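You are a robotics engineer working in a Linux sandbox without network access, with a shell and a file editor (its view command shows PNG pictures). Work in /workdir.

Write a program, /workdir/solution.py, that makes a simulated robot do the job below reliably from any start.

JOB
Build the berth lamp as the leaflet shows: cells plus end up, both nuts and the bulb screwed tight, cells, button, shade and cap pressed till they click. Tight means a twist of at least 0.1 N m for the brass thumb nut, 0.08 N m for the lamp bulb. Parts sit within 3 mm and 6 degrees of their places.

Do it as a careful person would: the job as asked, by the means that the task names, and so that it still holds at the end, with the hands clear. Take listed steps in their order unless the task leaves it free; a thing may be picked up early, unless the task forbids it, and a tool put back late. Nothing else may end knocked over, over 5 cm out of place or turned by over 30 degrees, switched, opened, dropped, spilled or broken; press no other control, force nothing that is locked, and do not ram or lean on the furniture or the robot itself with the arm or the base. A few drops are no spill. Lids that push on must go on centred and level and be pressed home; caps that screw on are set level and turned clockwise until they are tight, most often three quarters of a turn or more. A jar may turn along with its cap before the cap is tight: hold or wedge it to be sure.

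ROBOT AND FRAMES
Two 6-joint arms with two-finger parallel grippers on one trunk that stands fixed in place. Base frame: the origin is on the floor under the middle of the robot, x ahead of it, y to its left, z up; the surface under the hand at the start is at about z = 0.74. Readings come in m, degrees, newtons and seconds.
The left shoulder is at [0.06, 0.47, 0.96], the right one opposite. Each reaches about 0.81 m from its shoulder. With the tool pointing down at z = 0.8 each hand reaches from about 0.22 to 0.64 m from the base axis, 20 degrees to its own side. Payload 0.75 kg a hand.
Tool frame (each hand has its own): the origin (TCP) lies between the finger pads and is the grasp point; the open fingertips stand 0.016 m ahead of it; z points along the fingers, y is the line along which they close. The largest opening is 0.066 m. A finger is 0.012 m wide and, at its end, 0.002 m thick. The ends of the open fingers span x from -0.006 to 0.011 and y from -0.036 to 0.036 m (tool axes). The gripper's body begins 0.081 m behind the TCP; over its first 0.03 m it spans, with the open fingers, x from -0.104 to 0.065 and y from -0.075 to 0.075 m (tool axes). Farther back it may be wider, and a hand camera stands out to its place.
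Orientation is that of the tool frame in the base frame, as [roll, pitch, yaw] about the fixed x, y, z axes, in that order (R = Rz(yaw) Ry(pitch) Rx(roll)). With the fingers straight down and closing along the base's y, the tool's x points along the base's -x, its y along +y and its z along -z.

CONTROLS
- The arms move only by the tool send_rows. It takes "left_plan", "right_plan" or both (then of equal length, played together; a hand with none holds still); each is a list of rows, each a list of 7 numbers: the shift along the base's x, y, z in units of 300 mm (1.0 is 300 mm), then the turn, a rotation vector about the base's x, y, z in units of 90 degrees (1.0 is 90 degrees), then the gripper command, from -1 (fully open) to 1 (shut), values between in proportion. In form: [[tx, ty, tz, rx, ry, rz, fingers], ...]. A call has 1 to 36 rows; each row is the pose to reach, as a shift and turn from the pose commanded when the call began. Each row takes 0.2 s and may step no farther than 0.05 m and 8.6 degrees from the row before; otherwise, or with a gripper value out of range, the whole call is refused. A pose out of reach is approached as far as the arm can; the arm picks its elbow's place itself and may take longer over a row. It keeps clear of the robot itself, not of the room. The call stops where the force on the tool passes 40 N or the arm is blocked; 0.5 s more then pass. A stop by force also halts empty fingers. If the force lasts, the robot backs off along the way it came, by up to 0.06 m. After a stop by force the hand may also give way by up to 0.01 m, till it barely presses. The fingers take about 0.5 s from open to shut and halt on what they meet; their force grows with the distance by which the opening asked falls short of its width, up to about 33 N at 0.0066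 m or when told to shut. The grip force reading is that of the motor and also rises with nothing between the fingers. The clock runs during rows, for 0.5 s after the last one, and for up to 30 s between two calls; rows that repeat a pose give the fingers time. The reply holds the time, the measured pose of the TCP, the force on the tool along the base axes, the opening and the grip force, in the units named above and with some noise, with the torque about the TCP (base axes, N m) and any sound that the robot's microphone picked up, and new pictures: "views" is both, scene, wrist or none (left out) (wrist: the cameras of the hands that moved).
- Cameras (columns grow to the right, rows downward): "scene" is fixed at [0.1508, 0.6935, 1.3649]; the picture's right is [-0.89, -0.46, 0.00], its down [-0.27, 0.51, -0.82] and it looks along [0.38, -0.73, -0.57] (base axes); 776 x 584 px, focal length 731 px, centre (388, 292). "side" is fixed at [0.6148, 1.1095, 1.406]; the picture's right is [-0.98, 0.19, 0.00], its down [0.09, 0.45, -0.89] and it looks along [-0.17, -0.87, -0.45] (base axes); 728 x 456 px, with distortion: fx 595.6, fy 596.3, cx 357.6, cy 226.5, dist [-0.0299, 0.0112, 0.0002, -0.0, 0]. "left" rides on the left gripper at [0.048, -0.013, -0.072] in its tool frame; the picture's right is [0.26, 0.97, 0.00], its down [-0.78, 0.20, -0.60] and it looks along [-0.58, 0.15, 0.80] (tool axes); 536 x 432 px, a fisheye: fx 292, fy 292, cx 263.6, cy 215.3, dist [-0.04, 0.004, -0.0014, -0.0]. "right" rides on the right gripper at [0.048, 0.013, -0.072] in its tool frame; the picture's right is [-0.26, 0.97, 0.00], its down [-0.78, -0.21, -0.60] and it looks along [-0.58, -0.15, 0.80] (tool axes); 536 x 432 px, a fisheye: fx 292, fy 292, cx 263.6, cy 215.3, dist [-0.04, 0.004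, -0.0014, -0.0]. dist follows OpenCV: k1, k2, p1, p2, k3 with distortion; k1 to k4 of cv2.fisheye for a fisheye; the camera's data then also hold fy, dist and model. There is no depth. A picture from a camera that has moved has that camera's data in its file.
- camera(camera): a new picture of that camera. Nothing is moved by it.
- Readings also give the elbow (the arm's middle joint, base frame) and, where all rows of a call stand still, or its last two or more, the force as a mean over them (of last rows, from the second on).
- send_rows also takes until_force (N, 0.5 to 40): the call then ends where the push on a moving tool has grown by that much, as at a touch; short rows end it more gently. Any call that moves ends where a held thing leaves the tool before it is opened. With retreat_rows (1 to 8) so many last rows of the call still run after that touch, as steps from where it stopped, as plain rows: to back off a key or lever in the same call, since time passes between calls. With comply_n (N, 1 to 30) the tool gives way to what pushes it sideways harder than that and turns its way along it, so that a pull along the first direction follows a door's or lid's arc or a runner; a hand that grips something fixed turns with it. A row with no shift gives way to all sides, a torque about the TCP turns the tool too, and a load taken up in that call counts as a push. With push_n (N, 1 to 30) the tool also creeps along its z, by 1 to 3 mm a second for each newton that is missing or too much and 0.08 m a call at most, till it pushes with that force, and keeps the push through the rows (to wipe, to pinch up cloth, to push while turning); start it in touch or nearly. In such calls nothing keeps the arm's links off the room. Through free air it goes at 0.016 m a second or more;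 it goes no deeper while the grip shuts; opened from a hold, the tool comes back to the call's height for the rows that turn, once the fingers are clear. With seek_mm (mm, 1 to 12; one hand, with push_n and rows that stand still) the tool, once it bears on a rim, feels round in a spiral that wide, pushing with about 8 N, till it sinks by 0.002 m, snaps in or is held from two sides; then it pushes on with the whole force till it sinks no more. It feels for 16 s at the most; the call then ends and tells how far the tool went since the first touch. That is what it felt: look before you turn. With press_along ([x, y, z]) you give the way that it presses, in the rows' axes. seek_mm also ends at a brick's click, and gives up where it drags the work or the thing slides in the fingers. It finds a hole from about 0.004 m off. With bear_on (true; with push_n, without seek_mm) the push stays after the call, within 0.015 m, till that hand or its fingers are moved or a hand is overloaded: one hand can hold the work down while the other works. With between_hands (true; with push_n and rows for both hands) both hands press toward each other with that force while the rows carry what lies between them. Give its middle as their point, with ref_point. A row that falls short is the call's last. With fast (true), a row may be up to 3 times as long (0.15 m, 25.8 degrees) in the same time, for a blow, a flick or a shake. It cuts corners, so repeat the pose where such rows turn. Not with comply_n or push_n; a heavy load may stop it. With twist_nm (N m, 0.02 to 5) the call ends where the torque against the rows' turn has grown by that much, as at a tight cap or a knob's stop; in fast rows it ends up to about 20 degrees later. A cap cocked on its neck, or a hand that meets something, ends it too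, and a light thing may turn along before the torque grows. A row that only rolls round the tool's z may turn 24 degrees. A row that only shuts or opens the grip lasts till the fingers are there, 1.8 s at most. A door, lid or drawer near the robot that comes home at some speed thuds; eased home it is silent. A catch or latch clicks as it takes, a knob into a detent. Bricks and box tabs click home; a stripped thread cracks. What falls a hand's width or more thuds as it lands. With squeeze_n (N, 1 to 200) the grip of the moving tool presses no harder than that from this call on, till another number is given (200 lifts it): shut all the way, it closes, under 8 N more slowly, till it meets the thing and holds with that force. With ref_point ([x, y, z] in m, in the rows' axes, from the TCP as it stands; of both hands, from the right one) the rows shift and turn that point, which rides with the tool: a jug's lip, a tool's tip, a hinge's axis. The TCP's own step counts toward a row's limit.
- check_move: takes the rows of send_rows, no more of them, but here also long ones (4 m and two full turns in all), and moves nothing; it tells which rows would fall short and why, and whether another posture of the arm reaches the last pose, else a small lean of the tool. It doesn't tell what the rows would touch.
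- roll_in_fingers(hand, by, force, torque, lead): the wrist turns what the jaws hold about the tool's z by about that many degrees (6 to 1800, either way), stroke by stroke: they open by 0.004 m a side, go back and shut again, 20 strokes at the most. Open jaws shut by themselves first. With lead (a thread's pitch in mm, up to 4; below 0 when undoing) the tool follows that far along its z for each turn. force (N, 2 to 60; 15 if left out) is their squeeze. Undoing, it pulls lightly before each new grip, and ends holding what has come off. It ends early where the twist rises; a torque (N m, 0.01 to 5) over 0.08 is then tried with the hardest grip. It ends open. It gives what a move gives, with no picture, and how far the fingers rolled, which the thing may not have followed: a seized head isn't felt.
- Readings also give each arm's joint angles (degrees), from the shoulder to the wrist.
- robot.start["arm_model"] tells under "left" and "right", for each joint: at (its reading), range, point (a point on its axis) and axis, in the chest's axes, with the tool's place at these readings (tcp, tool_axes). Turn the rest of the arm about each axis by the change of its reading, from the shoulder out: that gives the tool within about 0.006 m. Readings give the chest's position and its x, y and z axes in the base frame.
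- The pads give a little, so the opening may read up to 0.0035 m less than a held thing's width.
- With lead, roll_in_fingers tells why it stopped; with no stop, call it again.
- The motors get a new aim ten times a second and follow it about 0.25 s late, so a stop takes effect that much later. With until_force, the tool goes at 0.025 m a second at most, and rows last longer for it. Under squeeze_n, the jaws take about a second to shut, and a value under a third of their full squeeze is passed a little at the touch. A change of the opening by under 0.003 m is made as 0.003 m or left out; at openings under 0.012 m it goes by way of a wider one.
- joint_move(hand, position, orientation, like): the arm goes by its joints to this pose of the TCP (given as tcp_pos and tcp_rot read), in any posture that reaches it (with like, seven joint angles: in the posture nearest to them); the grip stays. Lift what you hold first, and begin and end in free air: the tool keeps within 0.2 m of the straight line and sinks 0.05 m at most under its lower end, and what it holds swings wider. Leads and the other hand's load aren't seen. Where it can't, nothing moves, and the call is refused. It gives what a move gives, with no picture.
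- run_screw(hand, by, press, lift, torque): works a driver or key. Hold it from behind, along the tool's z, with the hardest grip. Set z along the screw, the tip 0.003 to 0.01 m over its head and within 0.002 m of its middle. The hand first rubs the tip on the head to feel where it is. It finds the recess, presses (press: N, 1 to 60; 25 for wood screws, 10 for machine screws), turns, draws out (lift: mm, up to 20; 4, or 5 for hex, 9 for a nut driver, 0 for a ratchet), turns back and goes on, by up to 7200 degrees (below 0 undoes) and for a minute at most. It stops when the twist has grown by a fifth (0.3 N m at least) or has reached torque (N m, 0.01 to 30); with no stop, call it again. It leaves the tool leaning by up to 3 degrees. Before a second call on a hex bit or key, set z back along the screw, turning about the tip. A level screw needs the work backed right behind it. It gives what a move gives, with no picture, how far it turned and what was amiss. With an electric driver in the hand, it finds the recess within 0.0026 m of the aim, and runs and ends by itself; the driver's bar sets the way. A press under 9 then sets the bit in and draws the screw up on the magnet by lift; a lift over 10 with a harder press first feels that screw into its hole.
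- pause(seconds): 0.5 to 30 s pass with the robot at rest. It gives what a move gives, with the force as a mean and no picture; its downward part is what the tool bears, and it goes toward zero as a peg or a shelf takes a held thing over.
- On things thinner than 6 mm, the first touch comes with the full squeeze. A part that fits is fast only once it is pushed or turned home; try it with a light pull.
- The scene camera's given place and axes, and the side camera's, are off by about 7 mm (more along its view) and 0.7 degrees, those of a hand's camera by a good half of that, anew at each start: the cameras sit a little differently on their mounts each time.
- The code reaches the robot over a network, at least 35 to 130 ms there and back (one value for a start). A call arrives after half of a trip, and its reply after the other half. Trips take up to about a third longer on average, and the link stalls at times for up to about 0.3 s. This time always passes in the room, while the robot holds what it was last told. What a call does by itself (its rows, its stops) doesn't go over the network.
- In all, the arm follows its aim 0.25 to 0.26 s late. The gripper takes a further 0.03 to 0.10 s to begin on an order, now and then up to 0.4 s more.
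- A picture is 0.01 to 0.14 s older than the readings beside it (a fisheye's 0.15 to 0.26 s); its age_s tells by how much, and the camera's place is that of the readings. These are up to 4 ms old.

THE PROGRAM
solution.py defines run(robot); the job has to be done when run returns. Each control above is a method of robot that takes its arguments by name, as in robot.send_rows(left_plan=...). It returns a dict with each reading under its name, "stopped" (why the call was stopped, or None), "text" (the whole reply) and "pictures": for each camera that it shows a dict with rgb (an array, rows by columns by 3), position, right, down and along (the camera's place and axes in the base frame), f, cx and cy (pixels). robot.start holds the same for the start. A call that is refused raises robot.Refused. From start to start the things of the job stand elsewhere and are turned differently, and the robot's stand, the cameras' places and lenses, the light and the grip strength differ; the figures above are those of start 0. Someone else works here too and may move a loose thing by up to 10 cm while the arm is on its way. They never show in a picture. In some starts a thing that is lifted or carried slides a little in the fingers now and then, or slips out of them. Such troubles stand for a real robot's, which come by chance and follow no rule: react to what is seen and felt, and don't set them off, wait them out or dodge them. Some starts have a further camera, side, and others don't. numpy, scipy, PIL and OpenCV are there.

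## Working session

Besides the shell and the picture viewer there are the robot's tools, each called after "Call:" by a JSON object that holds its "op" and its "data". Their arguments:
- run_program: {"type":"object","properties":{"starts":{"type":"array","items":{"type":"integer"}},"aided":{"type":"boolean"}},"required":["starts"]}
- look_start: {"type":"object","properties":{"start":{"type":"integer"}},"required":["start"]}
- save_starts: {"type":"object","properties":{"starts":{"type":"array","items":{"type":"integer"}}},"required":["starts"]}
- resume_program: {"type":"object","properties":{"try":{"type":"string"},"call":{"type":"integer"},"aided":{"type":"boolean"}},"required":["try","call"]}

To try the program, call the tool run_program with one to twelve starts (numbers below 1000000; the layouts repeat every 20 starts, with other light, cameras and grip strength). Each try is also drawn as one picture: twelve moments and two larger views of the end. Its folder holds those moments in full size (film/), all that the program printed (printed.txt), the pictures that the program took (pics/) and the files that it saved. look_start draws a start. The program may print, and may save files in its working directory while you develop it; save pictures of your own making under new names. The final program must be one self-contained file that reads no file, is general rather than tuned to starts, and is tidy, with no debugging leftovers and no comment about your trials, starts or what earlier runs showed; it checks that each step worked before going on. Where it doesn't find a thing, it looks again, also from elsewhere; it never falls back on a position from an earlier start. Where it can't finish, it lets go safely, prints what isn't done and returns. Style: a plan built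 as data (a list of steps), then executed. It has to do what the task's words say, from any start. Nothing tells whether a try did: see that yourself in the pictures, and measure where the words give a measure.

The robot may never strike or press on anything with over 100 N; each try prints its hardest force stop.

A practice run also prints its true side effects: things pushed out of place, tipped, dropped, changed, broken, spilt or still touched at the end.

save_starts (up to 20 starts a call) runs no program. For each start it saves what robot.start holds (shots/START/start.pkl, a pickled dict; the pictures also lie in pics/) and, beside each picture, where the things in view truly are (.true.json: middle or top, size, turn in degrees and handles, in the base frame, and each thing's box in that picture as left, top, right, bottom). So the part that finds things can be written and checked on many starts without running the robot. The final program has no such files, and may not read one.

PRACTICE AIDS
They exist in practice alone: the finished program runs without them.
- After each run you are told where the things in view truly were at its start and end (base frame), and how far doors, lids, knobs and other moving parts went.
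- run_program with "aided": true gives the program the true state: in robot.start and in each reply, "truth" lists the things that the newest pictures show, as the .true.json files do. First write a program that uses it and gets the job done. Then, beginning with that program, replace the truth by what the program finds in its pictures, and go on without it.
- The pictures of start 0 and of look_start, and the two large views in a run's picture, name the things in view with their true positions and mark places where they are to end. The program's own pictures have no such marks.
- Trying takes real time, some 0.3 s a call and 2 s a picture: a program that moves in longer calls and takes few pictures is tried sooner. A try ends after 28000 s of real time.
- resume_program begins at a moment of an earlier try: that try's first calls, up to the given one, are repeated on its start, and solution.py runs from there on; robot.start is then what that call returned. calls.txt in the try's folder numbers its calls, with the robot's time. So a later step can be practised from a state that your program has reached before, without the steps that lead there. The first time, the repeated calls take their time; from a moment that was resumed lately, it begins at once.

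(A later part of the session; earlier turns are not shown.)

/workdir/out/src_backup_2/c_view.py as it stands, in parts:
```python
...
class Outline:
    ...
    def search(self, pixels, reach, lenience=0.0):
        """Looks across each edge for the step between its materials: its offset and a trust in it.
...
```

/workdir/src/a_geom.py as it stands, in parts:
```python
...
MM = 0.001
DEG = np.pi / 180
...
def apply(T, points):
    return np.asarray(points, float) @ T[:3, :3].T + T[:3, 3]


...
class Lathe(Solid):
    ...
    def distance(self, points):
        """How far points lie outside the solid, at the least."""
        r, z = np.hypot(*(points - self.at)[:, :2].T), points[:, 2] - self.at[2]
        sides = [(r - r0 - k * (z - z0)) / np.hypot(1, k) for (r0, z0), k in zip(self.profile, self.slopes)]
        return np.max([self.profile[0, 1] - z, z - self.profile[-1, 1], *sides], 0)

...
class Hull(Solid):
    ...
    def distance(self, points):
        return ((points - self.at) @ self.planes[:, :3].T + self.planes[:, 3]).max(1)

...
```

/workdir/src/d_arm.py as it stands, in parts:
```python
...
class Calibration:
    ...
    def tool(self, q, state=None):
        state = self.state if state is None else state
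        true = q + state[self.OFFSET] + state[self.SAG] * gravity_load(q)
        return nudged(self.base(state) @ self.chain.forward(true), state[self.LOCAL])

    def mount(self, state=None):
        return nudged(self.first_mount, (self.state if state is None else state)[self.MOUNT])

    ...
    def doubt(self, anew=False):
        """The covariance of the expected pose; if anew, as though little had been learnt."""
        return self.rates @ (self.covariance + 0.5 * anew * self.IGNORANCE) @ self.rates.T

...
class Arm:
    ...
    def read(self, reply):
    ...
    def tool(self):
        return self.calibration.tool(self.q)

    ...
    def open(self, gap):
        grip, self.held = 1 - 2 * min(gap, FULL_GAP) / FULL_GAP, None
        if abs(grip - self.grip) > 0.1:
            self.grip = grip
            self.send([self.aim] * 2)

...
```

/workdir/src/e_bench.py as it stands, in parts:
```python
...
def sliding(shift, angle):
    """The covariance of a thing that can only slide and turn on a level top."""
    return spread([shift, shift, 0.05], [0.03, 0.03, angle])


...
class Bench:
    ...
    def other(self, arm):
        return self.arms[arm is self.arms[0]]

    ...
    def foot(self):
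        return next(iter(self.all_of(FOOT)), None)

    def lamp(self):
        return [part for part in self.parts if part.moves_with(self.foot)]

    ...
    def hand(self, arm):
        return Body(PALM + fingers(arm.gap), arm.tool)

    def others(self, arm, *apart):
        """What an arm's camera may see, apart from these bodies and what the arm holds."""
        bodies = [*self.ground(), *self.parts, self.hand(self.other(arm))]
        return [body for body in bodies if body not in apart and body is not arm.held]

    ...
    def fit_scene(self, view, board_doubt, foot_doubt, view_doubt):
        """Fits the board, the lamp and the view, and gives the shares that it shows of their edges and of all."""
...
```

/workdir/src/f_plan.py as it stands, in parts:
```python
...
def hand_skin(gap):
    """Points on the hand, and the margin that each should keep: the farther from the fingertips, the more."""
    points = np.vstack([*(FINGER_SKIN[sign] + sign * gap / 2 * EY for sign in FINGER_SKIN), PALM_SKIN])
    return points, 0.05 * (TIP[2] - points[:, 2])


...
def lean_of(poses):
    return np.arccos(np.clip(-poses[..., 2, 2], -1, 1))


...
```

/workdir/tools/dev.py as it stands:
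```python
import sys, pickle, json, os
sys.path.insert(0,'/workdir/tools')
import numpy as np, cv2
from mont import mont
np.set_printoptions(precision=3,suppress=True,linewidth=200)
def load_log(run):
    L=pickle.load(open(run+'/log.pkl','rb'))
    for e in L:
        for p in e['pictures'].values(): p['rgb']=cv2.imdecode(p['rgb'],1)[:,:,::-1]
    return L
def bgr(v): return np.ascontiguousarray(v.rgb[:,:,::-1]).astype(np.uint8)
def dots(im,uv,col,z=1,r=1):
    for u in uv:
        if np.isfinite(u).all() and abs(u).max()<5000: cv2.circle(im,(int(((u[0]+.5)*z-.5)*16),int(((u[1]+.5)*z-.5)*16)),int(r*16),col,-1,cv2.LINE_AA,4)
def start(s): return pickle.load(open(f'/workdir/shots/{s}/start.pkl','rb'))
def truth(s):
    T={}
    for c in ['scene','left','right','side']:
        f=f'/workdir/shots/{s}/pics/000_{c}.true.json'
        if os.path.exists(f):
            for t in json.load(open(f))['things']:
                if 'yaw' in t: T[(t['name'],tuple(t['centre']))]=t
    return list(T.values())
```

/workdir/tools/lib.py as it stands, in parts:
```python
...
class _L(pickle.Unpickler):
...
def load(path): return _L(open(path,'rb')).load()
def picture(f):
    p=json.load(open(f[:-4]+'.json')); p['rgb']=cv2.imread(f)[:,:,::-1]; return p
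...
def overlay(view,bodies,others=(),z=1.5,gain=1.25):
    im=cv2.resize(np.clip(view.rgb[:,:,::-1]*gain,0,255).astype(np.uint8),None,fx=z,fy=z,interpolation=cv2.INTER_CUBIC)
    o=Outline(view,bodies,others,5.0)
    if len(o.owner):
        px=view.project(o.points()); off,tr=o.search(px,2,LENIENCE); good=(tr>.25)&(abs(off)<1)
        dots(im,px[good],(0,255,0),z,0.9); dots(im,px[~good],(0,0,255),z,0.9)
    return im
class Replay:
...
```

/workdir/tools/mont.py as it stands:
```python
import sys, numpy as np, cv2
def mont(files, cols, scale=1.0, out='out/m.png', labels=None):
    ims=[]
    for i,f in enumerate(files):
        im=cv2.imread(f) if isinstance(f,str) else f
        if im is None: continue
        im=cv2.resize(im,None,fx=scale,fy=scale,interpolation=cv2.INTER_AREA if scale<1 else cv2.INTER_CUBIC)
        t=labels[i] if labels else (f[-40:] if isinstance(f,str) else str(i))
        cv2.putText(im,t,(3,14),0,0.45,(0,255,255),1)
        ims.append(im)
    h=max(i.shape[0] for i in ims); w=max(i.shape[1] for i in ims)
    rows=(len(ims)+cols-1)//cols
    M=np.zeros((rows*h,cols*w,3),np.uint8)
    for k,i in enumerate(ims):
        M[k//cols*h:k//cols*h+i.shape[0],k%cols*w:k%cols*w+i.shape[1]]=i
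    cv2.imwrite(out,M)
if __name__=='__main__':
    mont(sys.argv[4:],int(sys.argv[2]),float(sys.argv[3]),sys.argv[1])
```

```bash
cd /workdir; export OPENBLAS_NUM_THREADS=1; cat > /tmp/o.py <<'E'
exec(open('/workdir/tools/lib.py').read())
import io
ims=[]
for run,n in (('runs/030_start78',964),('runs/028_start63',931),('runs/030_start95',979)):
    LK=load(run+'/looks.pkl')
    for wide in (0,1):
        b=_L(io.BytesIO(LK[n][0])).load(); arm=b.arms[LK[n][1]=='right']
        R=Replay(run); R.n=n; b.robot=R
        v=b.picture(arm)
        b.fit_scene(v,sliding(4,1.5) if wide else sliding(.01,.001),b.foot_doubt+sliding(.2,.2),arm.calibration.doubt())
        ims.append(overlay(v,[b.board,*b.lamp()],b.others(arm,b.board,*b.lamp()),z=1.2))
cv2.imwrite('out/o60.png',np.vstack([np.hstack(ims[0::2]),np.hstack(ims[1::2])]))
E
python /tmp/o.py; grep -n "look\|watched\|sunk\|FAILED" runs/030_start78/detail.txt | awk -F'[][]' '{split($2,a," "); if (a[1]>=935 && a[1]<1010) print}' | cut -c1-190
```

```text
794:[940 1548s]    look right share 0.66 board 107/161 lamp 0/0 corr [-0.06 -0.03 -0.02 -0.    0.01  0.01] foot [323.12  12.67 740.63] -3.3
798:[943 1559s]    look right share 0.79 board 212/270 lamp 0/0 corr [ 0.02 -0.31  0.05 -0.05 -0.01 -0.06] foot [323.12  12.67 740.63] -3.3
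800:[944 1559s]    look left share 0.82 board 103/121 lamp 333/410 corr [-0.01 -0.22 -0.02 -0.02  0.02  0.01] foot [323.03  13.   740.61] -3.3
801:[944 1559s]    watched [ -1.8   -1.55 124.93] tilt 1.0 []
802:[946 1565s]    look right share 0.75 board 200/267 lamp 1/1 corr [-0.22 -0.02 -0.15  0.05  0.03 -0.07] foot [323.03  13.   740.61] -3.3
804:[947 1565s]    look left share 0.85 board 91/106 lamp 152/181 corr [ 0.19 -0.13  0.05 -0.03 -0.02  0.03] foot [322.78  13.19 740.59] -3.3
805:[947 1565s]    watched [ 0.33  0.48 27.15] tilt 0.4 []
807:[949 1567s]    look right share 0.76 board 199/262 lamp 1/1 corr [ 0.03 -0.02  0.05 -0.01 -0.02 -0.  ] foot [322.77  13.18 740.59] -3.3
809:[950 1567s]    look left share 0.81 board 91/106 lamp 145/186 corr [ 0.05  0.03  0.08 -0.03 -0.03  0.02] foot [322.73  13.18 740.59] -3.3
810:[950 1567s]    watched [ 0.09  0.14 25.17] tilt 0.5 []
816:[962 1587s]    sunk shade [ 3.56  0.55 21.63]
817:[963 1587s]    look right share 0.75 board 196/261 lamp 1/2 corr [ 0.08 -0.02  0.1  -0.   -0.04 -0.01] foot [322.72  13.16 740.59] -3.3
819:[964 1587s]    look left share 0.78 board 83/104 lamp 152/199 corr [ 0.08 -0.15  0.07 -0.01  0.01  0.01] foot [321.93  14.4  740.56] -3.3
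820:[964 1587s]    watched [-2.58  0.13 20.35] tilt 3.3 []
821:[966 1589s]    look right share 0.57 board 166/289 lamp 0/0 corr [-0.2   0.   -0.23 -0.02  0.06  0.02] foot [321.93  14.4  740.56] -3.3
823:[967 1589s]    look left share 0.80 board 81/106 lamp 154/186 corr [ 0.05 -0.04  0.06 -0.02 -0.    0.01] foot [321.77  14.49 740.55] -3.3
824:[967 1589s]    watched [ 0.6  -0.46 22.33] tilt 0.7 []
826:[968 1589s]    look right share 0.63 board 181/288 lamp 1/1 corr [-0.07  0.01 -0.02 -0.01 -0.    0.01] foot [321.77  14.48 740.55] -3.3
828:[969 1589s]    look left share 0.81 board 84/106 lamp 153/186 corr [ 0.01  0.01  0.05 -0.01 -0.    0.  ] foot [321.72  14.46 740.53] -3.4
829:[969 1589s]    watched [ 0.58 -0.49 22.41] tilt 0.7 []
835:[974 1599s]    sunk shade [ 5.07 -0.21 20.24]
836:[975 1599s]    look right share 0.56 board 168/301 lamp 1/3 corr [-0.14 -0.   -0.07 -0.01  0.01  0.01] foot [321.73  14.48 740.53] -3.4
839:[976 1599s]    look left share 0.66 board 52/104 lamp 156/209 corr [ 0.08 -0.07  0.1  -0.01 -0.02  0.01] foot [321.35  15.25 740.51] -3.3
840:[976 1599s]    watched [-0.86  0.06 19.41] tilt 2.8 []
841:[978 1602s]    look right share 0.51 board 162/317 lamp 0/0 corr [-0.03  0.01  0.08  0.04 -0.01 -0.03] foot [321.35  15.25 740.51] -3.3
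843:[979 1602s]    look left share 0.69 board 56/108 lamp 147/186 corr [ 0.07  0.    0.11 -0.01 -0.03  0.01] foot [321.37  15.27 740.49] -3.3
844:[979 1602s]    watched [-0.97 -0.87 22.16] tilt 0.9 []
846:[985 1609s]    look right share 0.61 board 202/328 lamp 0/1 corr [-0.05 -0.    0.02 -0.   -0.01  0.01] foot [321.37  15.27 740.49] -3.3
848:[986 1609s]    look left share 0.65 board 43/105 lamp 143/183 corr [ 0.04 -0.09  0.14 -0.02 -0.02  0.01] foot [321.46  15.57 740.47] -3.3
849:[986 1609s]    watched [ 1.47  0.05 24.87] tilt 0.2 []
855:[992 1620s]    sunk shade [ 1.53  0.58 20.79]
856:[993 1620s]    look right share 0.56 board 186/329 lamp 0/1 corr [-0.08  0.01  0.01 -0.02 -0.    0.03] foot [321.47  15.57 740.47] -3.3
858:[994 1620s]    look left share 0.64 board 42/105 lamp 144/186 corr [ 0.04 -0.02  0.12 -0.01 -0.01  0.01] foot [321.64  16.16 740.44] -3.5
859:[994 1620s]    watched [ 0.57  0.18 20.38] tilt 0.3 []
863:[1002 1631s]    look right share 0.53 board 286/456 lamp 68/211 corr [ 0.01  1.06 -0.29  0.08 -0.04  0.04] foot [321.57  12.94 740.54] -3.6
```

View /workdir/out/o60.png

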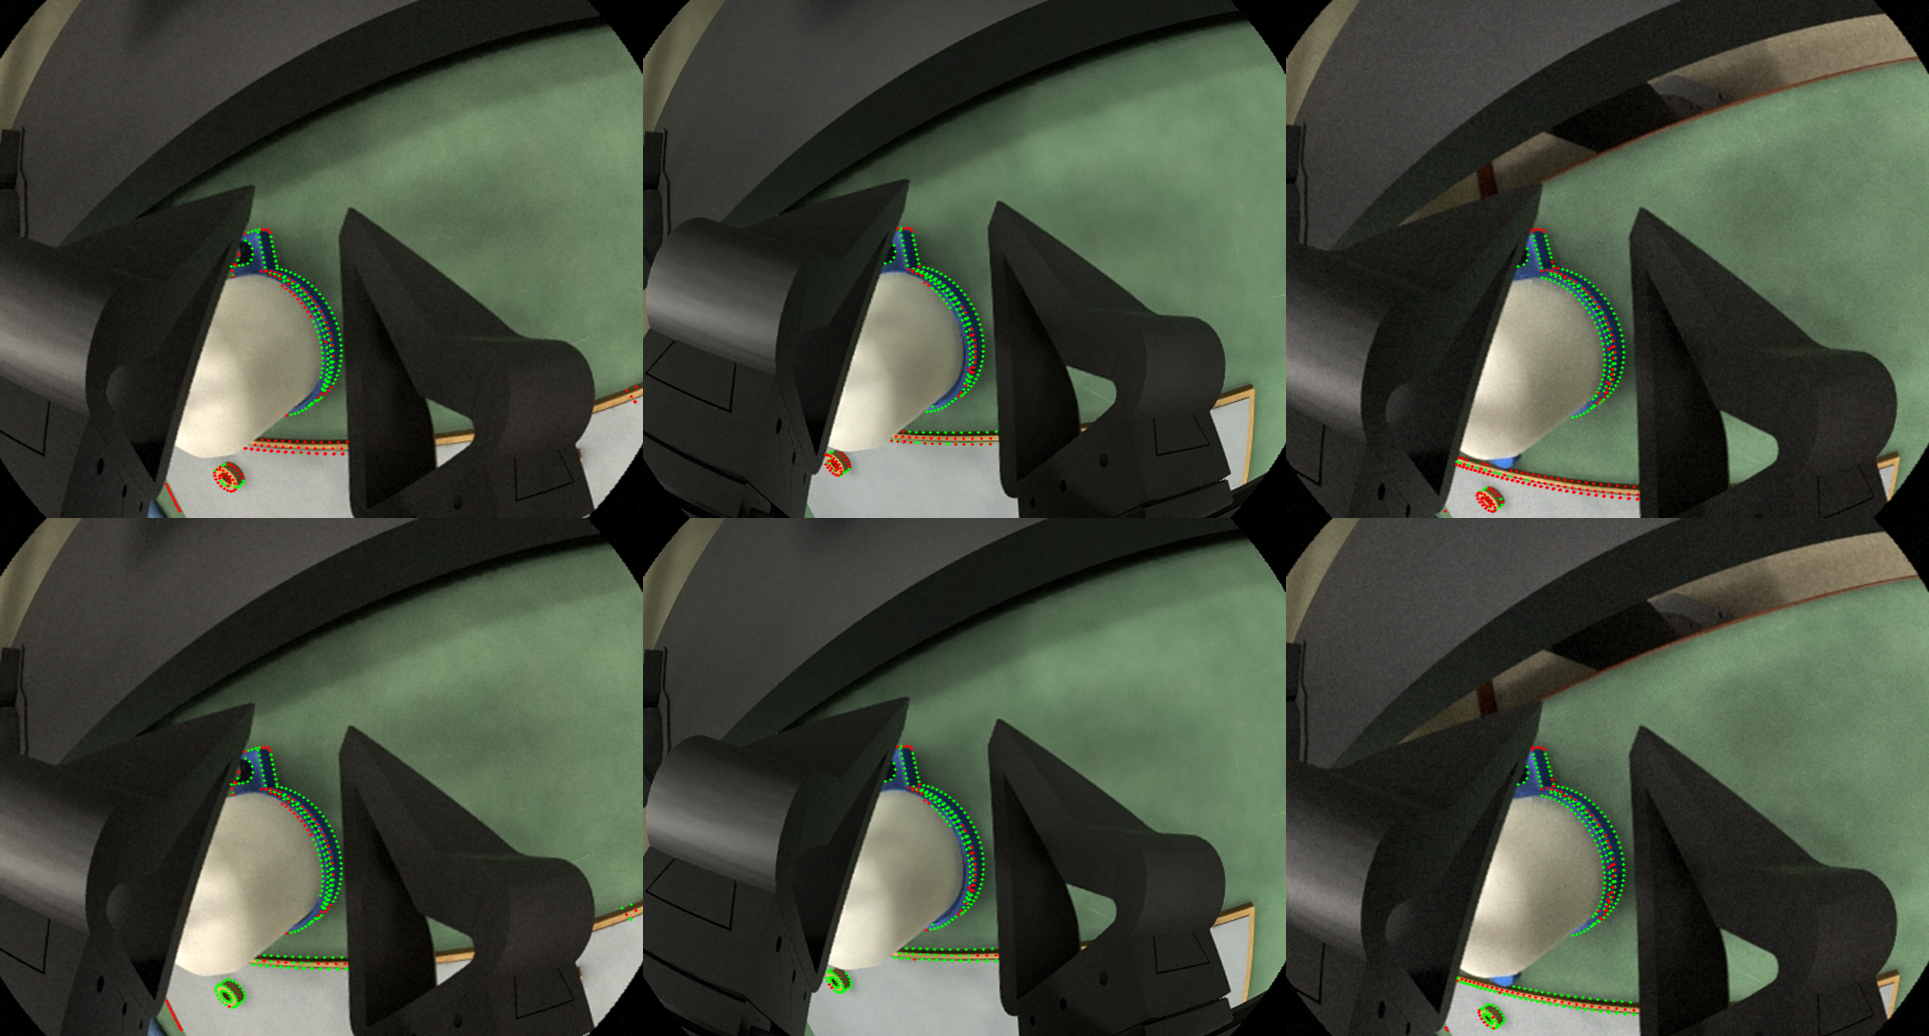

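```bash
cd /workdir; export OPENBLAS_NUM_THREADS=1; python - <<'E'
import pickle,numpy as np
np.set_printoptions(precision=4,suppress=True,linewidth=200)
for run,a,b in (('030_start78',941,1000),('028_start63',915,945),('030_start83',926,975)):
    L=pickle.load(open('runs/%s/log.pkl'%run,'rb')); print(run); last=None
    for e in L:
        if a<=e['n']<=b and 'left_tcp_pos' in e and e['call']!='camera':
            cur=(e['left_tcp_pos'],e['left_tcp_rot'])
            print(e['n'],[k for k in e['args'] if 'plan' in k],e['left_joint angles'],e['left_tcp_pos'],e['left_contact_force'],'R',e['right_tcp_pos'],'!!' if 'reach' in e['text'] else '') if e['n']%3==0 or 'left_plan' in e['args'] else 0
E
```

```text
030_start78
942 ['left_plan'] [38.3, 26.2, 0.0, 94.5, 35.6, 85.3, -13.4] [0.2828, 0.1463, 0.9023] [2.9, -3.2, -1.1] R [0.3386, -0.0028, 0.999] 
945 ['right_plan'] [38.3, 26.1, 0.0, 94.5, 35.6, 85.3, -13.4] [0.283, 0.1464, 0.9027] [2.4, -2.0, -1.2] R [0.3394, -0.0001, 0.9017] 
948 ['right_plan'] [38.2, 26.1, 0.0, 94.5, 35.6, 85.3, -13.4] [0.283, 0.1464, 0.9028] [2.0, -2.1, -1.9] R [0.3392, -0.0006, 0.9] 
951 ['right_plan'] [38.2, 26.1, 0.0, 94.5, 35.6, 85.2, -13.4] [0.2834, 0.1466, 0.903] [1.6, -2.1, -1.8] R [0.3387, -0.0006, 0.8999] 
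954 ['right_plan'] [38.2, 26.0, 0.0, 94.5, 35.6, 85.2, -13.4] [0.2835, 0.1465, 0.9033] [1.6, -2.2, -1.5] R [0.3387, -0.0002, 0.9004] 
957 ['right_plan'] [38.2, 25.9, 0.0, 94.6, 35.6, 85.2, -13.4] [0.2832, 0.1462, 0.9034] [1.5, -0.5, -0.6] R [0.3384, -0.0005, 0.899] 
960 ['right_plan'] [38.2, 25.9, 0.0, 94.6, 35.6, 85.2, -13.4] [0.2832, 0.1461, 0.9037] [0.9, -0.9, -1.5] R [0.3387, -0.0002, 0.8974] 
972 ['right_plan'] [38.3, 25.8, 0.0, 94.5, 35.7, 85.2, -13.5] [0.2835, 0.1463, 0.9047] [0.7, -0.6, -0.2] R [0.3398, -0.0, 0.8972] 
981 ['right_plan'] [38.3, 25.7, 0.0, 94.5, 35.7, 85.2, -13.5] [0.2836, 0.146, 0.9052] [0.3, 0.7, -0.9] R [0.3392, 0.0006, 0.9032] 
984 ['right_plan'] [38.3, 25.7, 0.0, 94.5, 35.7, 85.2, -13.5] [0.2838, 0.1459, 0.9055] [1.2, -0.6, -0.5] R [0.3389, 0.0015, 0.9019] 
987 ['right_plan'] [38.3, 25.7, 0.0, 94.5, 35.7, 85.2, -13.5] [0.2838, 0.1459, 0.9056] [1.2, 0.1, -0.8] R [0.3385, 0.0017, 0.8985] 
990 ['right_plan'] [38.3, 25.6, 0.0, 94.5, 35.7, 85.2, -13.5] [0.2839, 0.1458, 0.9058] [1.4, 0.1, 0.1] R [0.3383, 0.0018, 0.8984] 
996 ['right_plan'] [38.3, 25.6, 0.0, 94.5, 35.7, 85.2, -13.5] [0.2837, 0.1458, 0.906] [0.6, -0.4, -1.3] R [0.339, 0.0004, 0.8979] 
999 ['right_plan'] [38.3, 25.6, 0.0, 94.5, 35.7, 85.2, -13.5] [0.2837, 0.1458, 0.9061] [0.0, 0.4, -0.9] R [0.3386, 0.0003, 0.8975] 
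028_start63
915 ['right_plan'] [36.7, 26.2, 0.0, 94.9, 34.3, 86.4, -13.4] [0.2879, 0.1595, 0.9006] [1.3, -0.1, -1.5] R [0.3336, 0.0253, 0.9013] 
918 ['right_plan'] [36.8, 26.1, 0.0, 94.9, 34.3, 86.4, -13.4] [0.2878, 0.1596, 0.9006] [0.7, -1.4, -0.3] R [0.3329, 0.0255, 0.9011] 
921 ['right_plan'] [36.8, 26.1, 0.0, 94.9, 34.3, 86.4, -13.4] [0.2878, 0.1595, 0.9008] [1.0, -0.7, -0.2] R [0.3312, 0.0253, 0.9016] 
924 ['right_plan'] [36.8, 26.1, 0.0, 94.9, 34.3, 86.4, -13.4] [0.2878, 0.1595, 0.901] [0.9, -0.4, 0.1] R [0.3329, 0.0249, 0.9014] 
927 ['right_plan'] [36.8, 26.1, 0.0, 94.9, 34.3, 86.4, -13.4] [0.2878, 0.1595, 0.9011] [-0.1, 0.4, -0.3] R [0.3326, 0.0252, 0.9012] 
936 ['right_plan'] [36.7, 26.0, 0.0, 94.9, 34.3, 86.4, -13.4] [0.288, 0.1594, 0.9016] [0.0, -0.6, 0.0] R [0.3299, 0.024, 0.9053] 
939 ['right_plan'] [36.7, 26.0, 0.0, 94.9, 34.3, 86.4, -13.4] [0.2881, 0.1594, 0.9017] [1.1, -0.7, -0.6] R [0.3285, 0.0251, 0.9068] 
945 ['right_plan'] [36.7, 26.0, 0.0, 94.9, 34.3, 86.4, -13.4] [0.2882, 0.1593, 0.9018] [-0.2, -0.1, 0.0] R [0.3279, 0.0243, 0.9029] 
030_start83
927 ['right_plan'] [13.0, -21.7, 0.0, 123.3, 0.4, 78.5, 13.9] [0.2914, 0.4154, 1.0005] [-0.3, 0.1, 0.5] R [0.3365, 0.0206, 1.0006] 
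928 ['left_plan'] [49.9, 13.6, 0.0, 110.6, 35.2, 61.0, 12.2] [0.2257, 0.1173, 0.8968] [0.7, -2.0, -1.6] R [0.3373, 0.0214, 1.0006] 
939 ['right_plan'] [49.8, 13.4, 0.0, 110.6, 35.3, 61.1, 12.2] [0.2257, 0.1174, 0.8979] [0.7, -1.3, -1.2] R [0.3398, 0.0234, 0.8994] 
942 ['right_plan'] [49.8, 13.4, 0.0, 110.6, 35.3, 61.1, 12.2] [0.2257, 0.1174, 0.8981] [0.3, -0.3, -0.2] R [0.3379, 0.0251, 0.8989] 
945 ['right_plan'] [49.8, 13.4, 0.0, 110.6, 35.3, 61.1, 12.2] [0.2259, 0.1173, 0.898] [0.8, -1.3, -1.2] R [0.3354, 0.0261, 0.8924] 
948 ['right_plan'] [49.8, 13.3, 0.0, 110.6, 35.3, 61.1, 12.1] [0.2259, 0.1173, 0.8983] [0.2, -0.4, -0.5] R [0.3364, 0.0236, 0.8904] 
954 ['right_plan'] [49.8, 13.3, 0.0, 110.6, 35.3, 61.2, 12.1] [0.2257, 0.1173, 0.8987] [0.1, -0.8, -0.1] R [0.337, 0.0225, 0.8891] 
957 ['right_plan'] [49.8, 13.3, 0.0, 110.6, 35.3, 61.2, 12.1] [0.2257, 0.1172, 0.8988] [-0.2, -1.0, -1.0] R [0.3388, 0.0202, 0.8968] 
960 ['right_plan'] [49.8, 13.3, 0.0, 110.7, 35.1, 61.2, 12.1] [0.2257, 0.118, 0.8982] [-1.2, 0.5, -3.3] R [0.3411, 0.0256, 0.9063] 
963 ['right_plan'] [49.9, 13.5, 0.0, 110.8, 34.9, 61.2, 12.4] [0.2246, 0.119, 0.8963] [-2.5, 1.0, -3.8] R [0.3407, 0.0284, 0.9026] 
966 ['right_plan'] [49.9, 13.5, 0.0, 110.8, 35.0, 61.3, 12.3] [0.2246, 0.1189, 0.8964] [-1.7, -0.1, -3.1] R [0.3402, 0.0283, 0.9021] 
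969 ['right_plan'] [49.9, 13.5, 0.0, 110.8, 34.9, 61.3, 12.3] [0.2244, 0.119, 0.8962] [-2.1, 2.9, -5.3] R [0.3407, 0.0282, 0.9025] 
972 ['right_plan'] [49.9, 13.5, 0.0, 110.7, 34.8, 61.3, 12.3] [0.2245, 0.1192, 0.8961] [-3.0, 2.4, -5.4] R [0.3404, 0.0284, 0.9025] 
975 ['right_plan'] [49.9, 13.5, 0.0, 110.7, 35.0, 61.3, 12.6] [0.2245, 0.1188, 0.8963] [-0.4, 0.1, -3.0] R [0.3408, 0.0286, 0.9009] 
```

```bash
cd /workdir; export OPENBLAS_NUM_THREADS=1; grep -n "class Body" -A42 src/a_geom.py; python - <<'E'
import pickle
L=pickle.load(open('runs/030_start78/log.pkl','rb'))
e=[e for e in L if e['call']=='camera'][40]; print(e)
E
sed -n '/^\[926 /,/^\[1000 /p' runs/030_start83/detail.txt | grep -v comb | cut -c1-200 | head -60; cat tools/fake.py
```

```text
298:class Body:
299-    """Solids at a pose. A body that has a carrier moves with it, and its seat is its pose on that."""
300-
301-    def __init__(self, solids, at):
302-        self.solids, self.seat, self.carrier = solids, at, None
303-
304-    @property
305-    def pose(self):
306-        return self.carrier.pose @ self.seat if self.carrier else self.seat
307-
308-    @pose.setter
309-    def pose(self, T):
310-        self.seat = inverse(self.carrier.pose) @ T if self.carrier else T
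311-
312-    def ride_on(self, carrier):
313-        T, self.carrier = self.pose, carrier
314-        self.pose = T
315-
316-    def moves_with(self, other):
317-        return self is other or bool(self.carrier) and self.carrier.moves_with(other)
318-
319-    @property
320-    def place(self):
321-        return self.pose[:3, 3]
322-
323-    def distance(self, points, limit):
324-        """How far points lie from the body, as far as that is under limit."""
325-        local, least = apply(inverse(self.pose), points), np.full(len(points), limit)
326-        for solid in self.solids:
327-            near = np.flatnonzero(((local - solid.centre) ** 2).sum(1) < (solid.reach + limit) ** 2)
328-            if len(near):
329-                distance = solid.distance(local[near])
330-                for bore in solid.bores:
331-                    distance = np.maximum(distance, bore.profile[0, 0] - np.hypot(*(local[near] - bore.at)[:, :2].T))
332-                least[near] = np.minimum(least[near], distance)
333-        return least
334-
335-
336-def skin(solids, spacing):
337-    return np.vstack([solid.skin(spacing) for solid in solids])
{'stopped': None, 'text': 'taken', 'taken': '', 'call': 'camera', 'args': {'camera': 'left'}, 'n': 201}
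[926 1569s]    look right share 0.52 board 29/56 lamp 0/0 corr [-0.05  0.06 -0.07  0.01  0.01  0.  ] foot [325.58  24.05 740.25] -8.6
[926 1569s]    load 0.5 share 0.74 [276.] moved [-0.52 -0.58 -0.27  0.31 -0.09 -0.08]
[926 1569s]    load 2 share 0.74 [278.] moved [-0.55 -0.58 -0.28  0.31 -0.1  -0.09]
[926 1569s] CHECKPOINT taken shade
[929 1581s]    look right share 0.81 board 160/198 lamp 0/0 corr [ 0.87  0.32  0.38  0.09 -0.25 -0.06] foot [325.58  24.05 740.25] -8.6
[929 1581s]    load 0.5 share 0.85 [284.] moved [-0.01 -0.12 -0.06  0.08 -0.   -0.01]
[930 1581s]    look left share 0.78 board 70/83 lamp 305/395 corr [ 0.05  0.21 -0.18  0.04  0.01 -0.01] foot [325.53  23.55 740.28] -8.2
[930 1581s]    watched [  0.7   -0.08 129.42] tilt 0.7 []
[932 1588s]    look right share 0.91 board 253/278 lamp 1/1 corr [-0.8  -0.15 -0.3  -0.06  0.13  0.04] foot [325.53  23.55 740.28] -8.2
[932 1588s]    load 0.5 share 0.86 [285.] moved [ 0.18 -0.27 -0.3  -0.14  0.03  0.06]
[933 1588s]    look left share 0.78 board 63/72 lamp 139/187 corr [ 0.01 -0.05  0.04 -0.02 -0.01  0.  ] foot [325.44  23.61 740.27] -8.2
[933 1588s]    watched [ 0.28  0.01 29.38] tilt 0.2 []
[935 1592s]    aim True tries 2 [ 0.33 -0.02  0.   -0.45  0.46 -0.22]
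[936 1592s]    look right share 0.90 board 250/277 lamp 0/0 corr [ 0.09  0.03  0.14  0.01 -0.01 -0.  ] foot [325.44  23.61 740.27] -8.2
[936 1592s]    load 0.5 share 0.84 [282.] moved [ 0.31 -0.59 -0.33 -0.11  0.07  0.04]
[937 1592s]    look left share 0.78 board 61/71 lamp 138/185 corr [-0.03 -0.01  0.05 -0.02 -0.01  0.  ] foot [325.42  23.63 740.26] -8.2
[937 1592s]    watched [ 1.51  1.9  29.41] tilt 0.2 []
[943 1601s]    aim False tries 6 [ 0.3   0.17  0.   -1.22  0.02 -0.59]
[949 1612s]    sunk shade [-0.32  1.07 18.76]
[950 1612s]    look right share 0.92 board 247/269 lamp 1/2 corr [-0.04 -0.04  0.12  0.    0.    0.01] foot [325.42  23.63 740.26] -8.2
[950 1612s]    load 0.5 share 0.84 [289.] moved [ 0.71 -0.58 -0.4   0.02  0.35 -0.01]
[951 1612s]    look left share 0.76 board 52/71 lamp 163/213 corr [ 0.06 -0.05  0.1  -0.01 -0.02 -0.  ] foot [325.18  24.15 740.24] -8.2
[951 1612s]    watched [ 0.61  0.16 17.4 ] tilt 0.5 []
[952 1614s] push 7 right tcp [325.56  24.32 891.23] F [-1.4 -1.8  8.6] gap 41.2 {}
[953 1616s] push 11 right tcp [325.46  24.56 890.8 ] F [ 5.7  6.2 18.7] gap 41.2 {}
[954 1618s] push 15 right tcp [325.36  24.44 890.74] F [ 3.   3.  19.6] gap 41.2 {}
[959 1624s]    look right share 0.89 board 271/314 lamp 185/201 corr [ 0.    0.12 -1.08  0.06 -0.1   0.01] foot [326.09  24.91 740.63] -8.2
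[959 1624s]    measured shade True 17.4 share 0.92 [] []
[973 1645s]    aim False tries 12 [ 1.99  0.    0.    0.05  1.05 -0.62]
[974 1646s]    landed [ 4.56  2.94 16.93]
[976 1648s] FAILED the right arm was stopped on its way
[978 1650s] FAILED the right arm was stopped on its way
[980 1651s] FAILED the right arm was stopped on its way
[982 1653s] FAILED the right arm was stopped on its way
[984 1655s] FAILED the right arm was stopped on its way
[986 1656s] FAILED the right arm was stopped on its way
[988 1658s] FAILED the right arm was stopped on its way
[990 1660s] FAILED the right arm was stopped on its way
[992 1661s] FAILED the right arm was stopped on its way
[994 1663s] FAILED the right arm was stopped on its way
[996 1665s] FAILED the right arm was stopped on its way
[998 1666s] FAILED the right arm was stopped on its way
[1000 1668s] FAILED the right arm was stopped on its way
"""Offline stand-in for the robot: for catching crashes and planner failures only."""
exec(open('/workdir/tools/lib.py').read())
import runpy, time
RGB={GREY:(135,139,135),MAT:(86,110,84),WOOD:(170,130,75),BLUE:(60,100,175),GREEN:(45,125,70),WHITE:(215,210,195),CREAM:(215,205,170),BRASS:(135,112,48),DARK:(44,45,42),STEEL:(118,114,102),HOLE:(30,28,22),ANY:(12,12,11)}
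RGB[LABEL]=RGB[WHITE]; LUT=np.array([RGB[k] for k in range(13)],float)
NAMES = {'green cell': CELL, 'brass thumb nut': NUT, 'lamp bulb': BULB, 'dimmer button': BUTTON, 'shade cap': CAP, 'lamp shade': SHADE, 'contact plate': PLATE, 'lamp foot': FOOT}
class Refused(Exception): pass
class Fake:
    Refused=Refused
    def __init__(s,n,trouble=0):
        s.rng=np.random.default_rng(n); s.start=dict(start(n%20)); s.t=0; s.n=0; s.trouble=trouble
        T=truth(n%20 if n%20!=15 else 0); s.start['truth']=T
        c=[t for t in T if t['name']=='lamp foot'][0]['centre']; o=np.array([c[0]+.02+(.05 if n%20==15 else 0),c[1],.752])
        s.board=Body(BOARD.solids,pose(o)); s.table=Body([block(2000,2000,-10,0,MAT)],pose([.7,0,TABLE_Z])); s.parts=[]
        for t in T:
            k=NAMES.get(t['name'])
            if not k: continue
            x,y,z=t['centre']; x+=(.05 if n%20==15 else 0)
            if k is FOOT: P=pose(o-.005*EX)
            elif k is PLATE: P=pose([x,y,.752],about(2,12*DEG))
            else:
                R=about(2,s.rng.uniform(0,6.28))@about(1,round(t['tilt']/90)*np.pi/2)
                P=k.resting(R,x,y,.755 if k is CELL and t['tilt']<10 else s.floor([x,y]))
            s.parts.append(Part(k,P))
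        s.arms={}
        for p in s.parts:
            p.fixed=None
            if p.kind is BUTTON: p.solids=[rod(9.6,0,16,DARK,bores=[rod(3.5,0,11,ANY)])]
        for side in('left','right'):
            A=Arm(s,side); A.cmd=A.chain.forward(A.friction.aim(A.q)); A.true=copy.deepcopy(A.calibration); A.part=None; A.want=-1
            A.true.state=s.rng.multivariate_normal(np.zeros(30),A.true.covariance*.6); A.true.state[24:]=0; s.arms[side]=A
        s.foot=[p for p in s.parts if p.kind is FOOT][0]; s.sounds=[]
    def floor(s,p): return BOARD_Z if (np.abs(np.array(p[:2])-s.board.pose[:2,3])<BOARD_SIZE/2).all() else TABLE_Z
    def reply(s,**k):
        r={'time_s':s.t,'stopped':None,'text':' '.join(s.sounds),'pictures':{},'truth':s.start['truth'],**k}
        if s.sounds: r['heard']=' '.join(s.sounds)
        s.sounds=[]
        for side,A in s.arms.items():
            T=A.chain.forward(A.q)
            r.update({side+'_tcp_pos':T[:3,3].round(4).tolist(),side+'_tcp_rot':Rotation.from_matrix(T[:3,:3]).as_euler('xyz',degrees=True).round(1).tolist(),side+'_joint angles':np.insert(A.q/DEG,2,0).round(1).tolist(),side+'_finger_gap':round(A.gap,4),side+'_contact_force':[0,0,0],side+'_torque':[0,0,s.rng.uniform(0,.08)+.17*(getattr(getattr(A,'part',None),'turned',0)>8)],side+'_grip_force':0})
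        return r
    def step(s,A,grip):
        aim=A.chain.backward(A.cmd); lead=np.array([.2,1.3,.6,.15,.3,.25])*DEG
        rest=aim+Friction.SAG*gravity_load(aim); q=np.clip(A.q,rest-lead,rest+lead)
        A.q=q+(q!=A.q)*s.rng.normal(size=6)*Friction.SCATTER*.6
        if 'contact' in HOOKS: HOOKS['contact'](s,A)
        T=A.true.tool(A.q); want=(1-grip)/2*FULL_GAP
        if A.part is not None and want>A.gap+.002:
            p=A.part; A.part=None
            if 'release' in HOOKS: HOOKS['release'](s,A,p)
        if A.part is None and want<A.gap:
            for p in s.parts:
                pts=apply(inverse(T)@p.pose,skin(p.solids,3*MM)); pts=pts[(abs(pts[:,0]-.003)<.008)&(pts[:,2]>-.01)&(pts[:,2]<.0163)&(abs(pts[:,1])<A.gap/2+.001)]
                if len(pts)>2 and np.ptp(pts[:,1])>want:
                    A.part=p; A.gap=np.ptp(pts[:,1]); A.hold=inverse(T)@p.pose
                    if p.fixed is None: A.hold[1,3]-=(pts[:,1].max()+pts[:,1].min())/2
                    break
        if A.part is None: A.gap=want
        elif A.part.fixed is None: A.part.pose=T@A.hold
        s.t+=.2
    def send_rows(s,left_plan=None,right_plan=None,views=None,**k):
        for side,plan in(('left',left_plan),('right',right_plan)):
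            if plan is None: continue
            A=s.arms[side]; T0=A.cmd; assert 1<=len(plan)<=36
            for row in plan:
                T=nudged(T0,np.array(row[:6])*np.repeat([.3,90*DEG],3)); d=difference(T,A.cmd); assert norm(d[:3])<.0501 and norm(d[3:])<(24 if norm(d[:3])<1e-4 else 8.61)*DEG and abs(row[6])<=1,(d/U,row)
                A.cmd=T; s.step(A,row[6]); A.want=row[6]
                if A.part is not None and norm(d[:3])<.001 and norm((A.part.place-s.foot.place)[:2])<.05 and A.part.place[2]<.82: A.part.turned=getattr(A.part,'turned',0)+norm(d[3:])
        s.t+=.5; return s.reply()
    def joint_move(s,hand,position,orientation,like=None):
        A=s.arms[hand]; A.cmd=pose(position,Rotation.from_euler('xyz',orientation,degrees=True).as_matrix()); s.step(A,A.want); return s.reply()
    def pause(s,seconds): s.t+=seconds; return s.reply()
    def roll_in_fingers(s,**k): return HOOKS['roll'](s,**k)
    def camera(s,camera):
        if camera=='scene': return {'pictures':{camera:s.start['pictures'][camera]}}
        A=s.arms[camera]; pic=dict(s.start['pictures'][camera]); v=View(pic); T=A.true.tool(A.q); v.pose=T@A.true.mount()
        px=np.mgrid[:432,:536][::-1].reshape(2,-1).T
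        _,c,up,_,_=cast([s.table,s.board,*s.parts,Body(fingers(A.gap),T)],v.eye,v.rays(px))
        im=(LUT[c]*(1-np.where(c==DARK,.4,.2)*(1-np.clip(up,0,1)))[:,None]).reshape(432,536,3)
        pic['rgb']=np.clip(cv2.GaussianBlur(im,(0,0),.7)+s.rng.normal(size=im.shape)*1.5,0,255).astype(np.uint8)
        s.n+=1; cv2.imwrite('last.png',pic['rgb'][:,:,::-1]); return {'pictures':{camera:pic}}
HOOKS={}
if os.path.exists('/workdir/tools/fake_hooks.py'): exec(open('/workdir/tools/fake_hooks.py').read())
if __name__=='__main__':
    n=int(sys.argv[1]); d='/workdir/out/fake%d'%n; os.makedirs(d,exist_ok=True); os.chdir(d); t=time.time()
    f=Fake(n,*map(float,sys.argv[2:])); runpy.run_path('/workdir/solution.py')['run'](f); print('fake time %.0f, pictures %d, real %.0f'%(f.t,f.n,time.time()-t))
```

```bash
cd /workdir; export OPENBLAS_NUM_THREADS=1; python - <<'E'
import pickle,re
L=pickle.load(open('runs/030_start83/log.pkl','rb'))
for e in L:
    if 957<=e['n']<=982 and e['call']!='camera':
        t=[l for l in e['text'].split('\n') if not re.match('(left|right|chest|time)',l)]
        p=e['args'].get('right_plan'); print(e['n'],e['call'],[round(x*300,1) for x in p[-1][:3]] if p else '',e['right_tcp_pos'],e['right_tcp_rot'],e['left_tcp_pos'],e['left_contact_force'],t)
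print(e['left_tcp_rot'],e['left_elbow'],e['right_elbow'])
E
ls runs/030_start83/film
```

```text
957 send_rows [2.1, -3.4, 12.0] [0.3388, 0.0202, 0.8968] [-178.5, 18.4, -53.6] [0.2257, 0.1172, 0.8988] [-0.2, -1.0, -1.0] []
958 send_rows [-0.7, 0.2, 20.6] [0.3393, 0.0205, 0.921] [-178.4, 18.4, -53.9] [0.2257, 0.1172, 0.8988] [0.6, -1.2, -0.7] []
960 send_rows [-2.7, 6.9, -24.1] [0.3411, 0.0256, 0.9063] [-177.6, -0.8, -55.0] [0.2257, 0.118, 0.8982] [-1.2, 0.5, -3.3] []
961 send_rows [-0.1, 0.1, -9.2] [0.341, 0.0282, 0.9028] [-176.9, -0.2, -55.0] [0.2248, 0.1195, 0.8958] [-3.4, 1.2, -4.8] []
962 send_rows [0.4, -0.1, -0.9] [0.3395, 0.0281, 0.9019] [-177.7, 0.5, -54.8] [0.2244, 0.1187, 0.8965] [-1.7, 1.1, -2.1] []
963 send_rows [-0.2, 0.0, -0.5] [0.3407, 0.0284, 0.9026] [-177.2, 0.1, -54.7] [0.2246, 0.119, 0.8963] [-2.5, 1.0, -3.8] []
964 send_rows [0.0, -0.0, -0.5] [0.3405, 0.0283, 0.9025] [-177.3, 0.1, -54.7] [0.2246, 0.119, 0.8964] [-2.8, 1.2, -3.9] []
965 send_rows [0.0, -0.1, -0.6] [0.3405, 0.0285, 0.9023] [-177.3, 0.1, -54.8] [0.2246, 0.119, 0.8963] [-2.3, 1.0, -4.9] []
966 send_rows [0.0, -0.0, -0.7] [0.3402, 0.0283, 0.9021] [-177.4, 0.3, -54.8] [0.2246, 0.1189, 0.8964] [-1.7, -0.1, -3.1] []
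967 send_rows [-0.3, -0.3, -1.1] [0.3406, 0.028, 0.9026] [-177.3, 0.0, -54.9] [0.2246, 0.1189, 0.8963] [-1.4, 0.8, -5.3] []
968 send_rows [0.0, -0.1, -0.7] [0.3403, 0.028, 0.9025] [-177.3, 0.1, -54.9] [0.2244, 0.1188, 0.8964] [-2.4, 0.2, -3.8] []
969 send_rows [-0.2, -0.1, -0.8] [0.3407, 0.0282, 0.9025] [-177.1, 0.0, -54.9] [0.2244, 0.119, 0.8962] [-2.1, 2.9, -5.3] []
970 send_rows [-0.1, -0.3, -1.0] [0.3401, 0.028, 0.9024] [-177.2, 0.1, -55.0] [0.2243, 0.1188, 0.8963] [-2.5, 0.8, -3.0] []
971 send_rows [0.2, -0.2, -0.9] [0.3387, 0.0278, 0.9017] [-177.8, 0.5, -54.9] [0.2241, 0.1185, 0.8966] [-1.9, 0.0, -3.2] []
972 send_rows [-0.4, 0.3, -0.8] [0.3404, 0.0284, 0.9025] [-177.3, -0.1, -54.6] [0.2245, 0.1192, 0.8961] [-3.0, 2.4, -5.4] []
973 send_rows [-0.1, -0.2, -0.9] [0.3396, 0.0283, 0.9017] [-177.6, 0.1, -54.8] [0.2244, 0.1191, 0.8961] [-1.1, 0.8, -4.0] []
974 send_rows [1.8, -0.6, -6.1] [0.341, 0.0289, 0.9008] [-177.8, 0.2, -54.8] [0.2244, 0.1189, 0.8963] [-1.7, -1.6, -5.1] ['heard: snap']
975 send_rows [2.2, 2.3, 17.1] [0.3408, 0.0286, 0.9009] [-177.9, 0.2, -54.8] [0.2245, 0.1188, 0.8963] [-0.4, 0.1, -3.0] []
976 send_rows [-4.6, -2.6, 4.0] [0.3407, 0.0286, 0.9009] [-177.8, 0.2, -54.9] [0.2246, 0.1188, 0.8964] [-2.5, -0.3, -4.6] []
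977 joint_move  [0.3407, 0.0286, 0.9009] [-177.8, 0.2, -54.9] [0.2246, 0.1188, 0.8964] [-1.6, 0.7, -5.2] []
978 send_rows [0.1, -0.4, 11.9] [0.3408, 0.0286, 0.9009] [-177.8, 0.2, -54.9] [0.2246, 0.1187, 0.8964] [-1.4, 0.3, -3.3] []
979 joint_move  [0.3408, 0.0286, 0.901] [-177.8, 0.2, -54.9] [0.2246, 0.1187, 0.8964] [-0.7, 1.8, -3.7] []
980 send_rows [0.1, -0.6, 12.0] [0.3408, 0.0286, 0.901] [-177.8, 0.2, -54.9] [0.2246, 0.1187, 0.8964] [-1.7, 0.7, -2.5] []
981 joint_move  [0.3409, 0.0286, 0.9011] [-177.8, 0.2, -54.9] [0.2247, 0.1187, 0.8965] [-1.1, 0.7, -4.4] []
982 send_rows [0.2, -0.6, 12.0] [0.3409, 0.0286, 0.9011] [-177.8, 0.2, -54.9] [0.2247, 0.1187, 0.8965] [-2.3, -0.6, -3.3] []
[-153.6, -15.3, 157.6] [0.1431, 0.372, 1.2381] [0.1889, -0.238, 1.1122]
00_0s.png
01_46s.png
02_118s.png
03_173s.png
04_275s.png
05_391s.png
06_600s.png
07_819s.png
08_1012s.png
09_1184s.png
10_1458s.png
11_1679s.png
```

```bash
cd /workdir; export OPENBLAS_NUM_THREADS=1; python - <<'E'
import pickle,re
L=pickle.load(open('runs/030_start83/log.pkl','rb'))
for e in L:
    if 959<=e['n']<=979 and e['call']!='camera':
        m=re.search(r'.*out of reach.*',e['text']); print(e['n'],m and m[0][:420])
E
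```

```text
960 None
961 None
962 None
963 None
964 None
965 None
966 None
967 None
968 None
969 None
970 None
971 None
972 None
973 None
974 None
975 None
976 right hand out of reach, approached as far as the arm can: row 1 (row 1: the arm would meet the other arm; short by 0.015 m and 1.0 degrees)
977 None
978 right hand out of reach, approached as far as the arm can: row 1 (row 1: the arm would meet the other arm; short by 0.018 m and 2.0 degrees)
979 None
```

View /workdir/runs/030_start83/film/11_1679s.png

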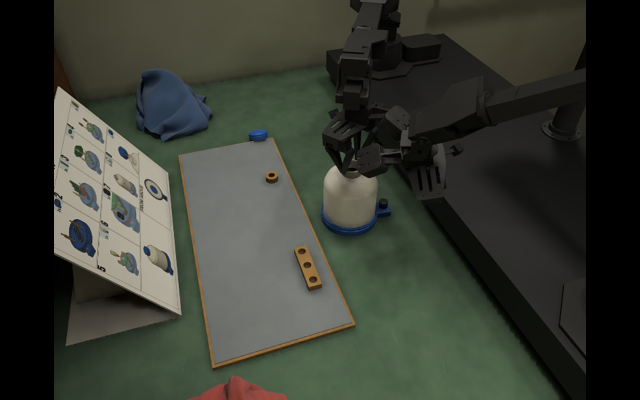

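```bash
cd /workdir; export OPENBLAS_NUM_THREADS=1; grep -n "PALM" -A6 src/b_models.py | head -30; cat > /tmp/o.py <<'E'
exec(open('/workdir/tools/lib.py').read())
import re
for run in sorted(glob.glob('runs/02[78]_start*')+glob.glob('runs/030_start*')):
    D=open(run+'/detail.txt').read(); m=re.findall(r'\[(\d+) \d+s\] CHECKPOINT taken shade',D)
    if not m: continue
    n0=int(m[-1]); b=load(run+'/state_%d.pkl'%n0); w=[a for a in b.arms if a.held][0]; o=b.other(w)
    n1=[int(x) for x in re.findall(r'\[(\d+) \d+s\] push 7',D) if int(x)>n0]
    L=pickle.load(open(run+'/log.pkl','rb')); ds=[]
    for e in L:
        if n0<e['n']<=(n1[0] if n1 else n0+100) and e['call']!='camera':
            for a in b.arms: a.read(e)
            ds.append(b.hand(w).distance(apply(o.tool,hand_skin(o.gap)[0]),0.2).min()/MM)
    print(run[5:],w.side,'lean %.0f'%(lean_of(w.tool)/DEG),'first %.0f min %.0f last %.0f'%(ds[1],min(ds),ds[-1]),'standby',(o.tool[:3,3]-b.foot.place)/MM,'eye',((o.tool@o.calibration.mount())[:3,3]-b.foot.place)/MM)
E
python /tmp/o.py
```

```text
57:PALM = [block(50, 150, -110, -81, ANY), block(70, 76, -215, -110, ANY),
58-        Hull([(x, y, z) for x, z in ((25, -95), (40, -72), (58, -72), (65, -85), (50, -110)) for y in (-26, 26)], ANY),
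59-        Hull([(x, y, z) for x, z in ((-25, -110), (-62, -79), (-104, -95), (-96, -125), (-55, -135))
60-              for y in (-22, 22)], ANY)]
61-
62-PLATFORM = [block(400, 1400, 0, 835, ANY)]
63-CLOTHS = [Hull([(x, y, z) for x, y0, z in ((5, 420, -12), (70, 385, -12), (230, 385, -12), (60, 440, 135),
027_start45 right lean 15 first 42 min 12 last 16 standby [-46.38 140.07 161.03] eye [-43.44 176.39 230.38]
027_start48 right lean 15 first 44 min 17 last 18 standby [-48.53 141.41 160.89] eye [-38.23 183.77 242.98]
027_start50 right lean 11 first 55 min 27 last 31 standby [  3.31 147.24 160.9 ] eye [ 23.94 181.61 238.82]
027_start52 right lean 21 first 42 min 13 last 15 standby [  4.77 146.62 163.16] eye [ 29.52 178.69 242.59]
027_start55 right lean 6 first 57 min 22 last 22 standby [-92.71 115.42 160.09] eye [-98.43 158.94 239.35]
028_start61 right lean 27 first 44 min 13 last 15 standby [-23.84 147.1  159.06] eye [-19.89 184.68 236.62]
028_start62 right lean 20 first 43 min 13 last 16 standby [-45.63 139.33 160.74] eye [-34.61 181.47 239.63]
028_start63 right lean 24 first 41 min 13 last 18 standby [-47.36 140.19 160.28] eye [-36.32 186.11 240.72]
028_start66 right lean 15 first 40 min 11 last 15 standby [  3.49 146.38 161.05] eye [ 23.73 181.73 237.52]
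028_start71 right lean 20 first 42 min 14 last 16 standby [-47.31 139.9  160.39] eye [-36.67 176.86 233.16]
028_start75 right lean 6 first 56 min 18 last 21 standby [-91.57 115.54 160.43] eye [-97.68 161.33 242.6 ]
028_start76 right lean 22 first 44 min 15 last 19 standby [  4.08 147.37 162.16] eye [ 27.61 180.5  235.87]
028_start79 right lean 7 first 56 min 21 last 25 standby [-90.07 114.24 161.98] eye [-97.38 153.08 236.06]
030_start60 right lean 4 first 50 min 17 last 17 standby [-91.81 115.84 160.3 ] eye [-100.66  155.93  233.6 ]
030_start64 right lean 22 first 43 min 14 last 14 standby [-46.45 139.58 162.89] eye [-35.52 182.21 246.07]
030_start67 right lean 20 first 43 min 9 last 13 standby [-47.13 138.85 159.8 ] eye [-37.35 183.71 236.12]
030_start69 right lean 20 first 45 min 15 last 16 standby [-45.69 140.79 160.49] eye [-41.15 178.52 235.57]
030_start73 right lean 22 first 43 min 10 last 12 standby [-47.23 138.84 162.47] eye [-37.68 177.3  231.53]
030_start74 right lean 10 first 63 min 2 last 2 standby [-91.21 114.17 160.43] eye [-98.14 161.02 241.54]
030_start77 right lean 21 first 200 min 16 last 18 standby [-47.03 140.87 161.43] eye [-40.71 180.09 241.02]
030_start78 right lean 26 first 41 min 10 last 12 standby [-45.45 138.84 163.94] eye [-37.34 184.75 237.34]
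030_start83 right lean 20 first 47 min 14 last 20 standby [-112.97   98.49  157.86] eye [-130.85  130.04  231.72]
030_start88 right lean 18 first 42 min 12 last 16 standby [-47.03 139.23 161.17] eye [-39.8  181.01 240.02]
030_start90 right lean 10 first 43 min 12 last 16 standby [-45.96 140.   161.31] eye [-37.5  179.31 233.34]
030_start95 right lean 6 first 55 min 21 last 22 standby [-46.65 139.97 158.49] eye [-40.05 182.98 229.28]
```

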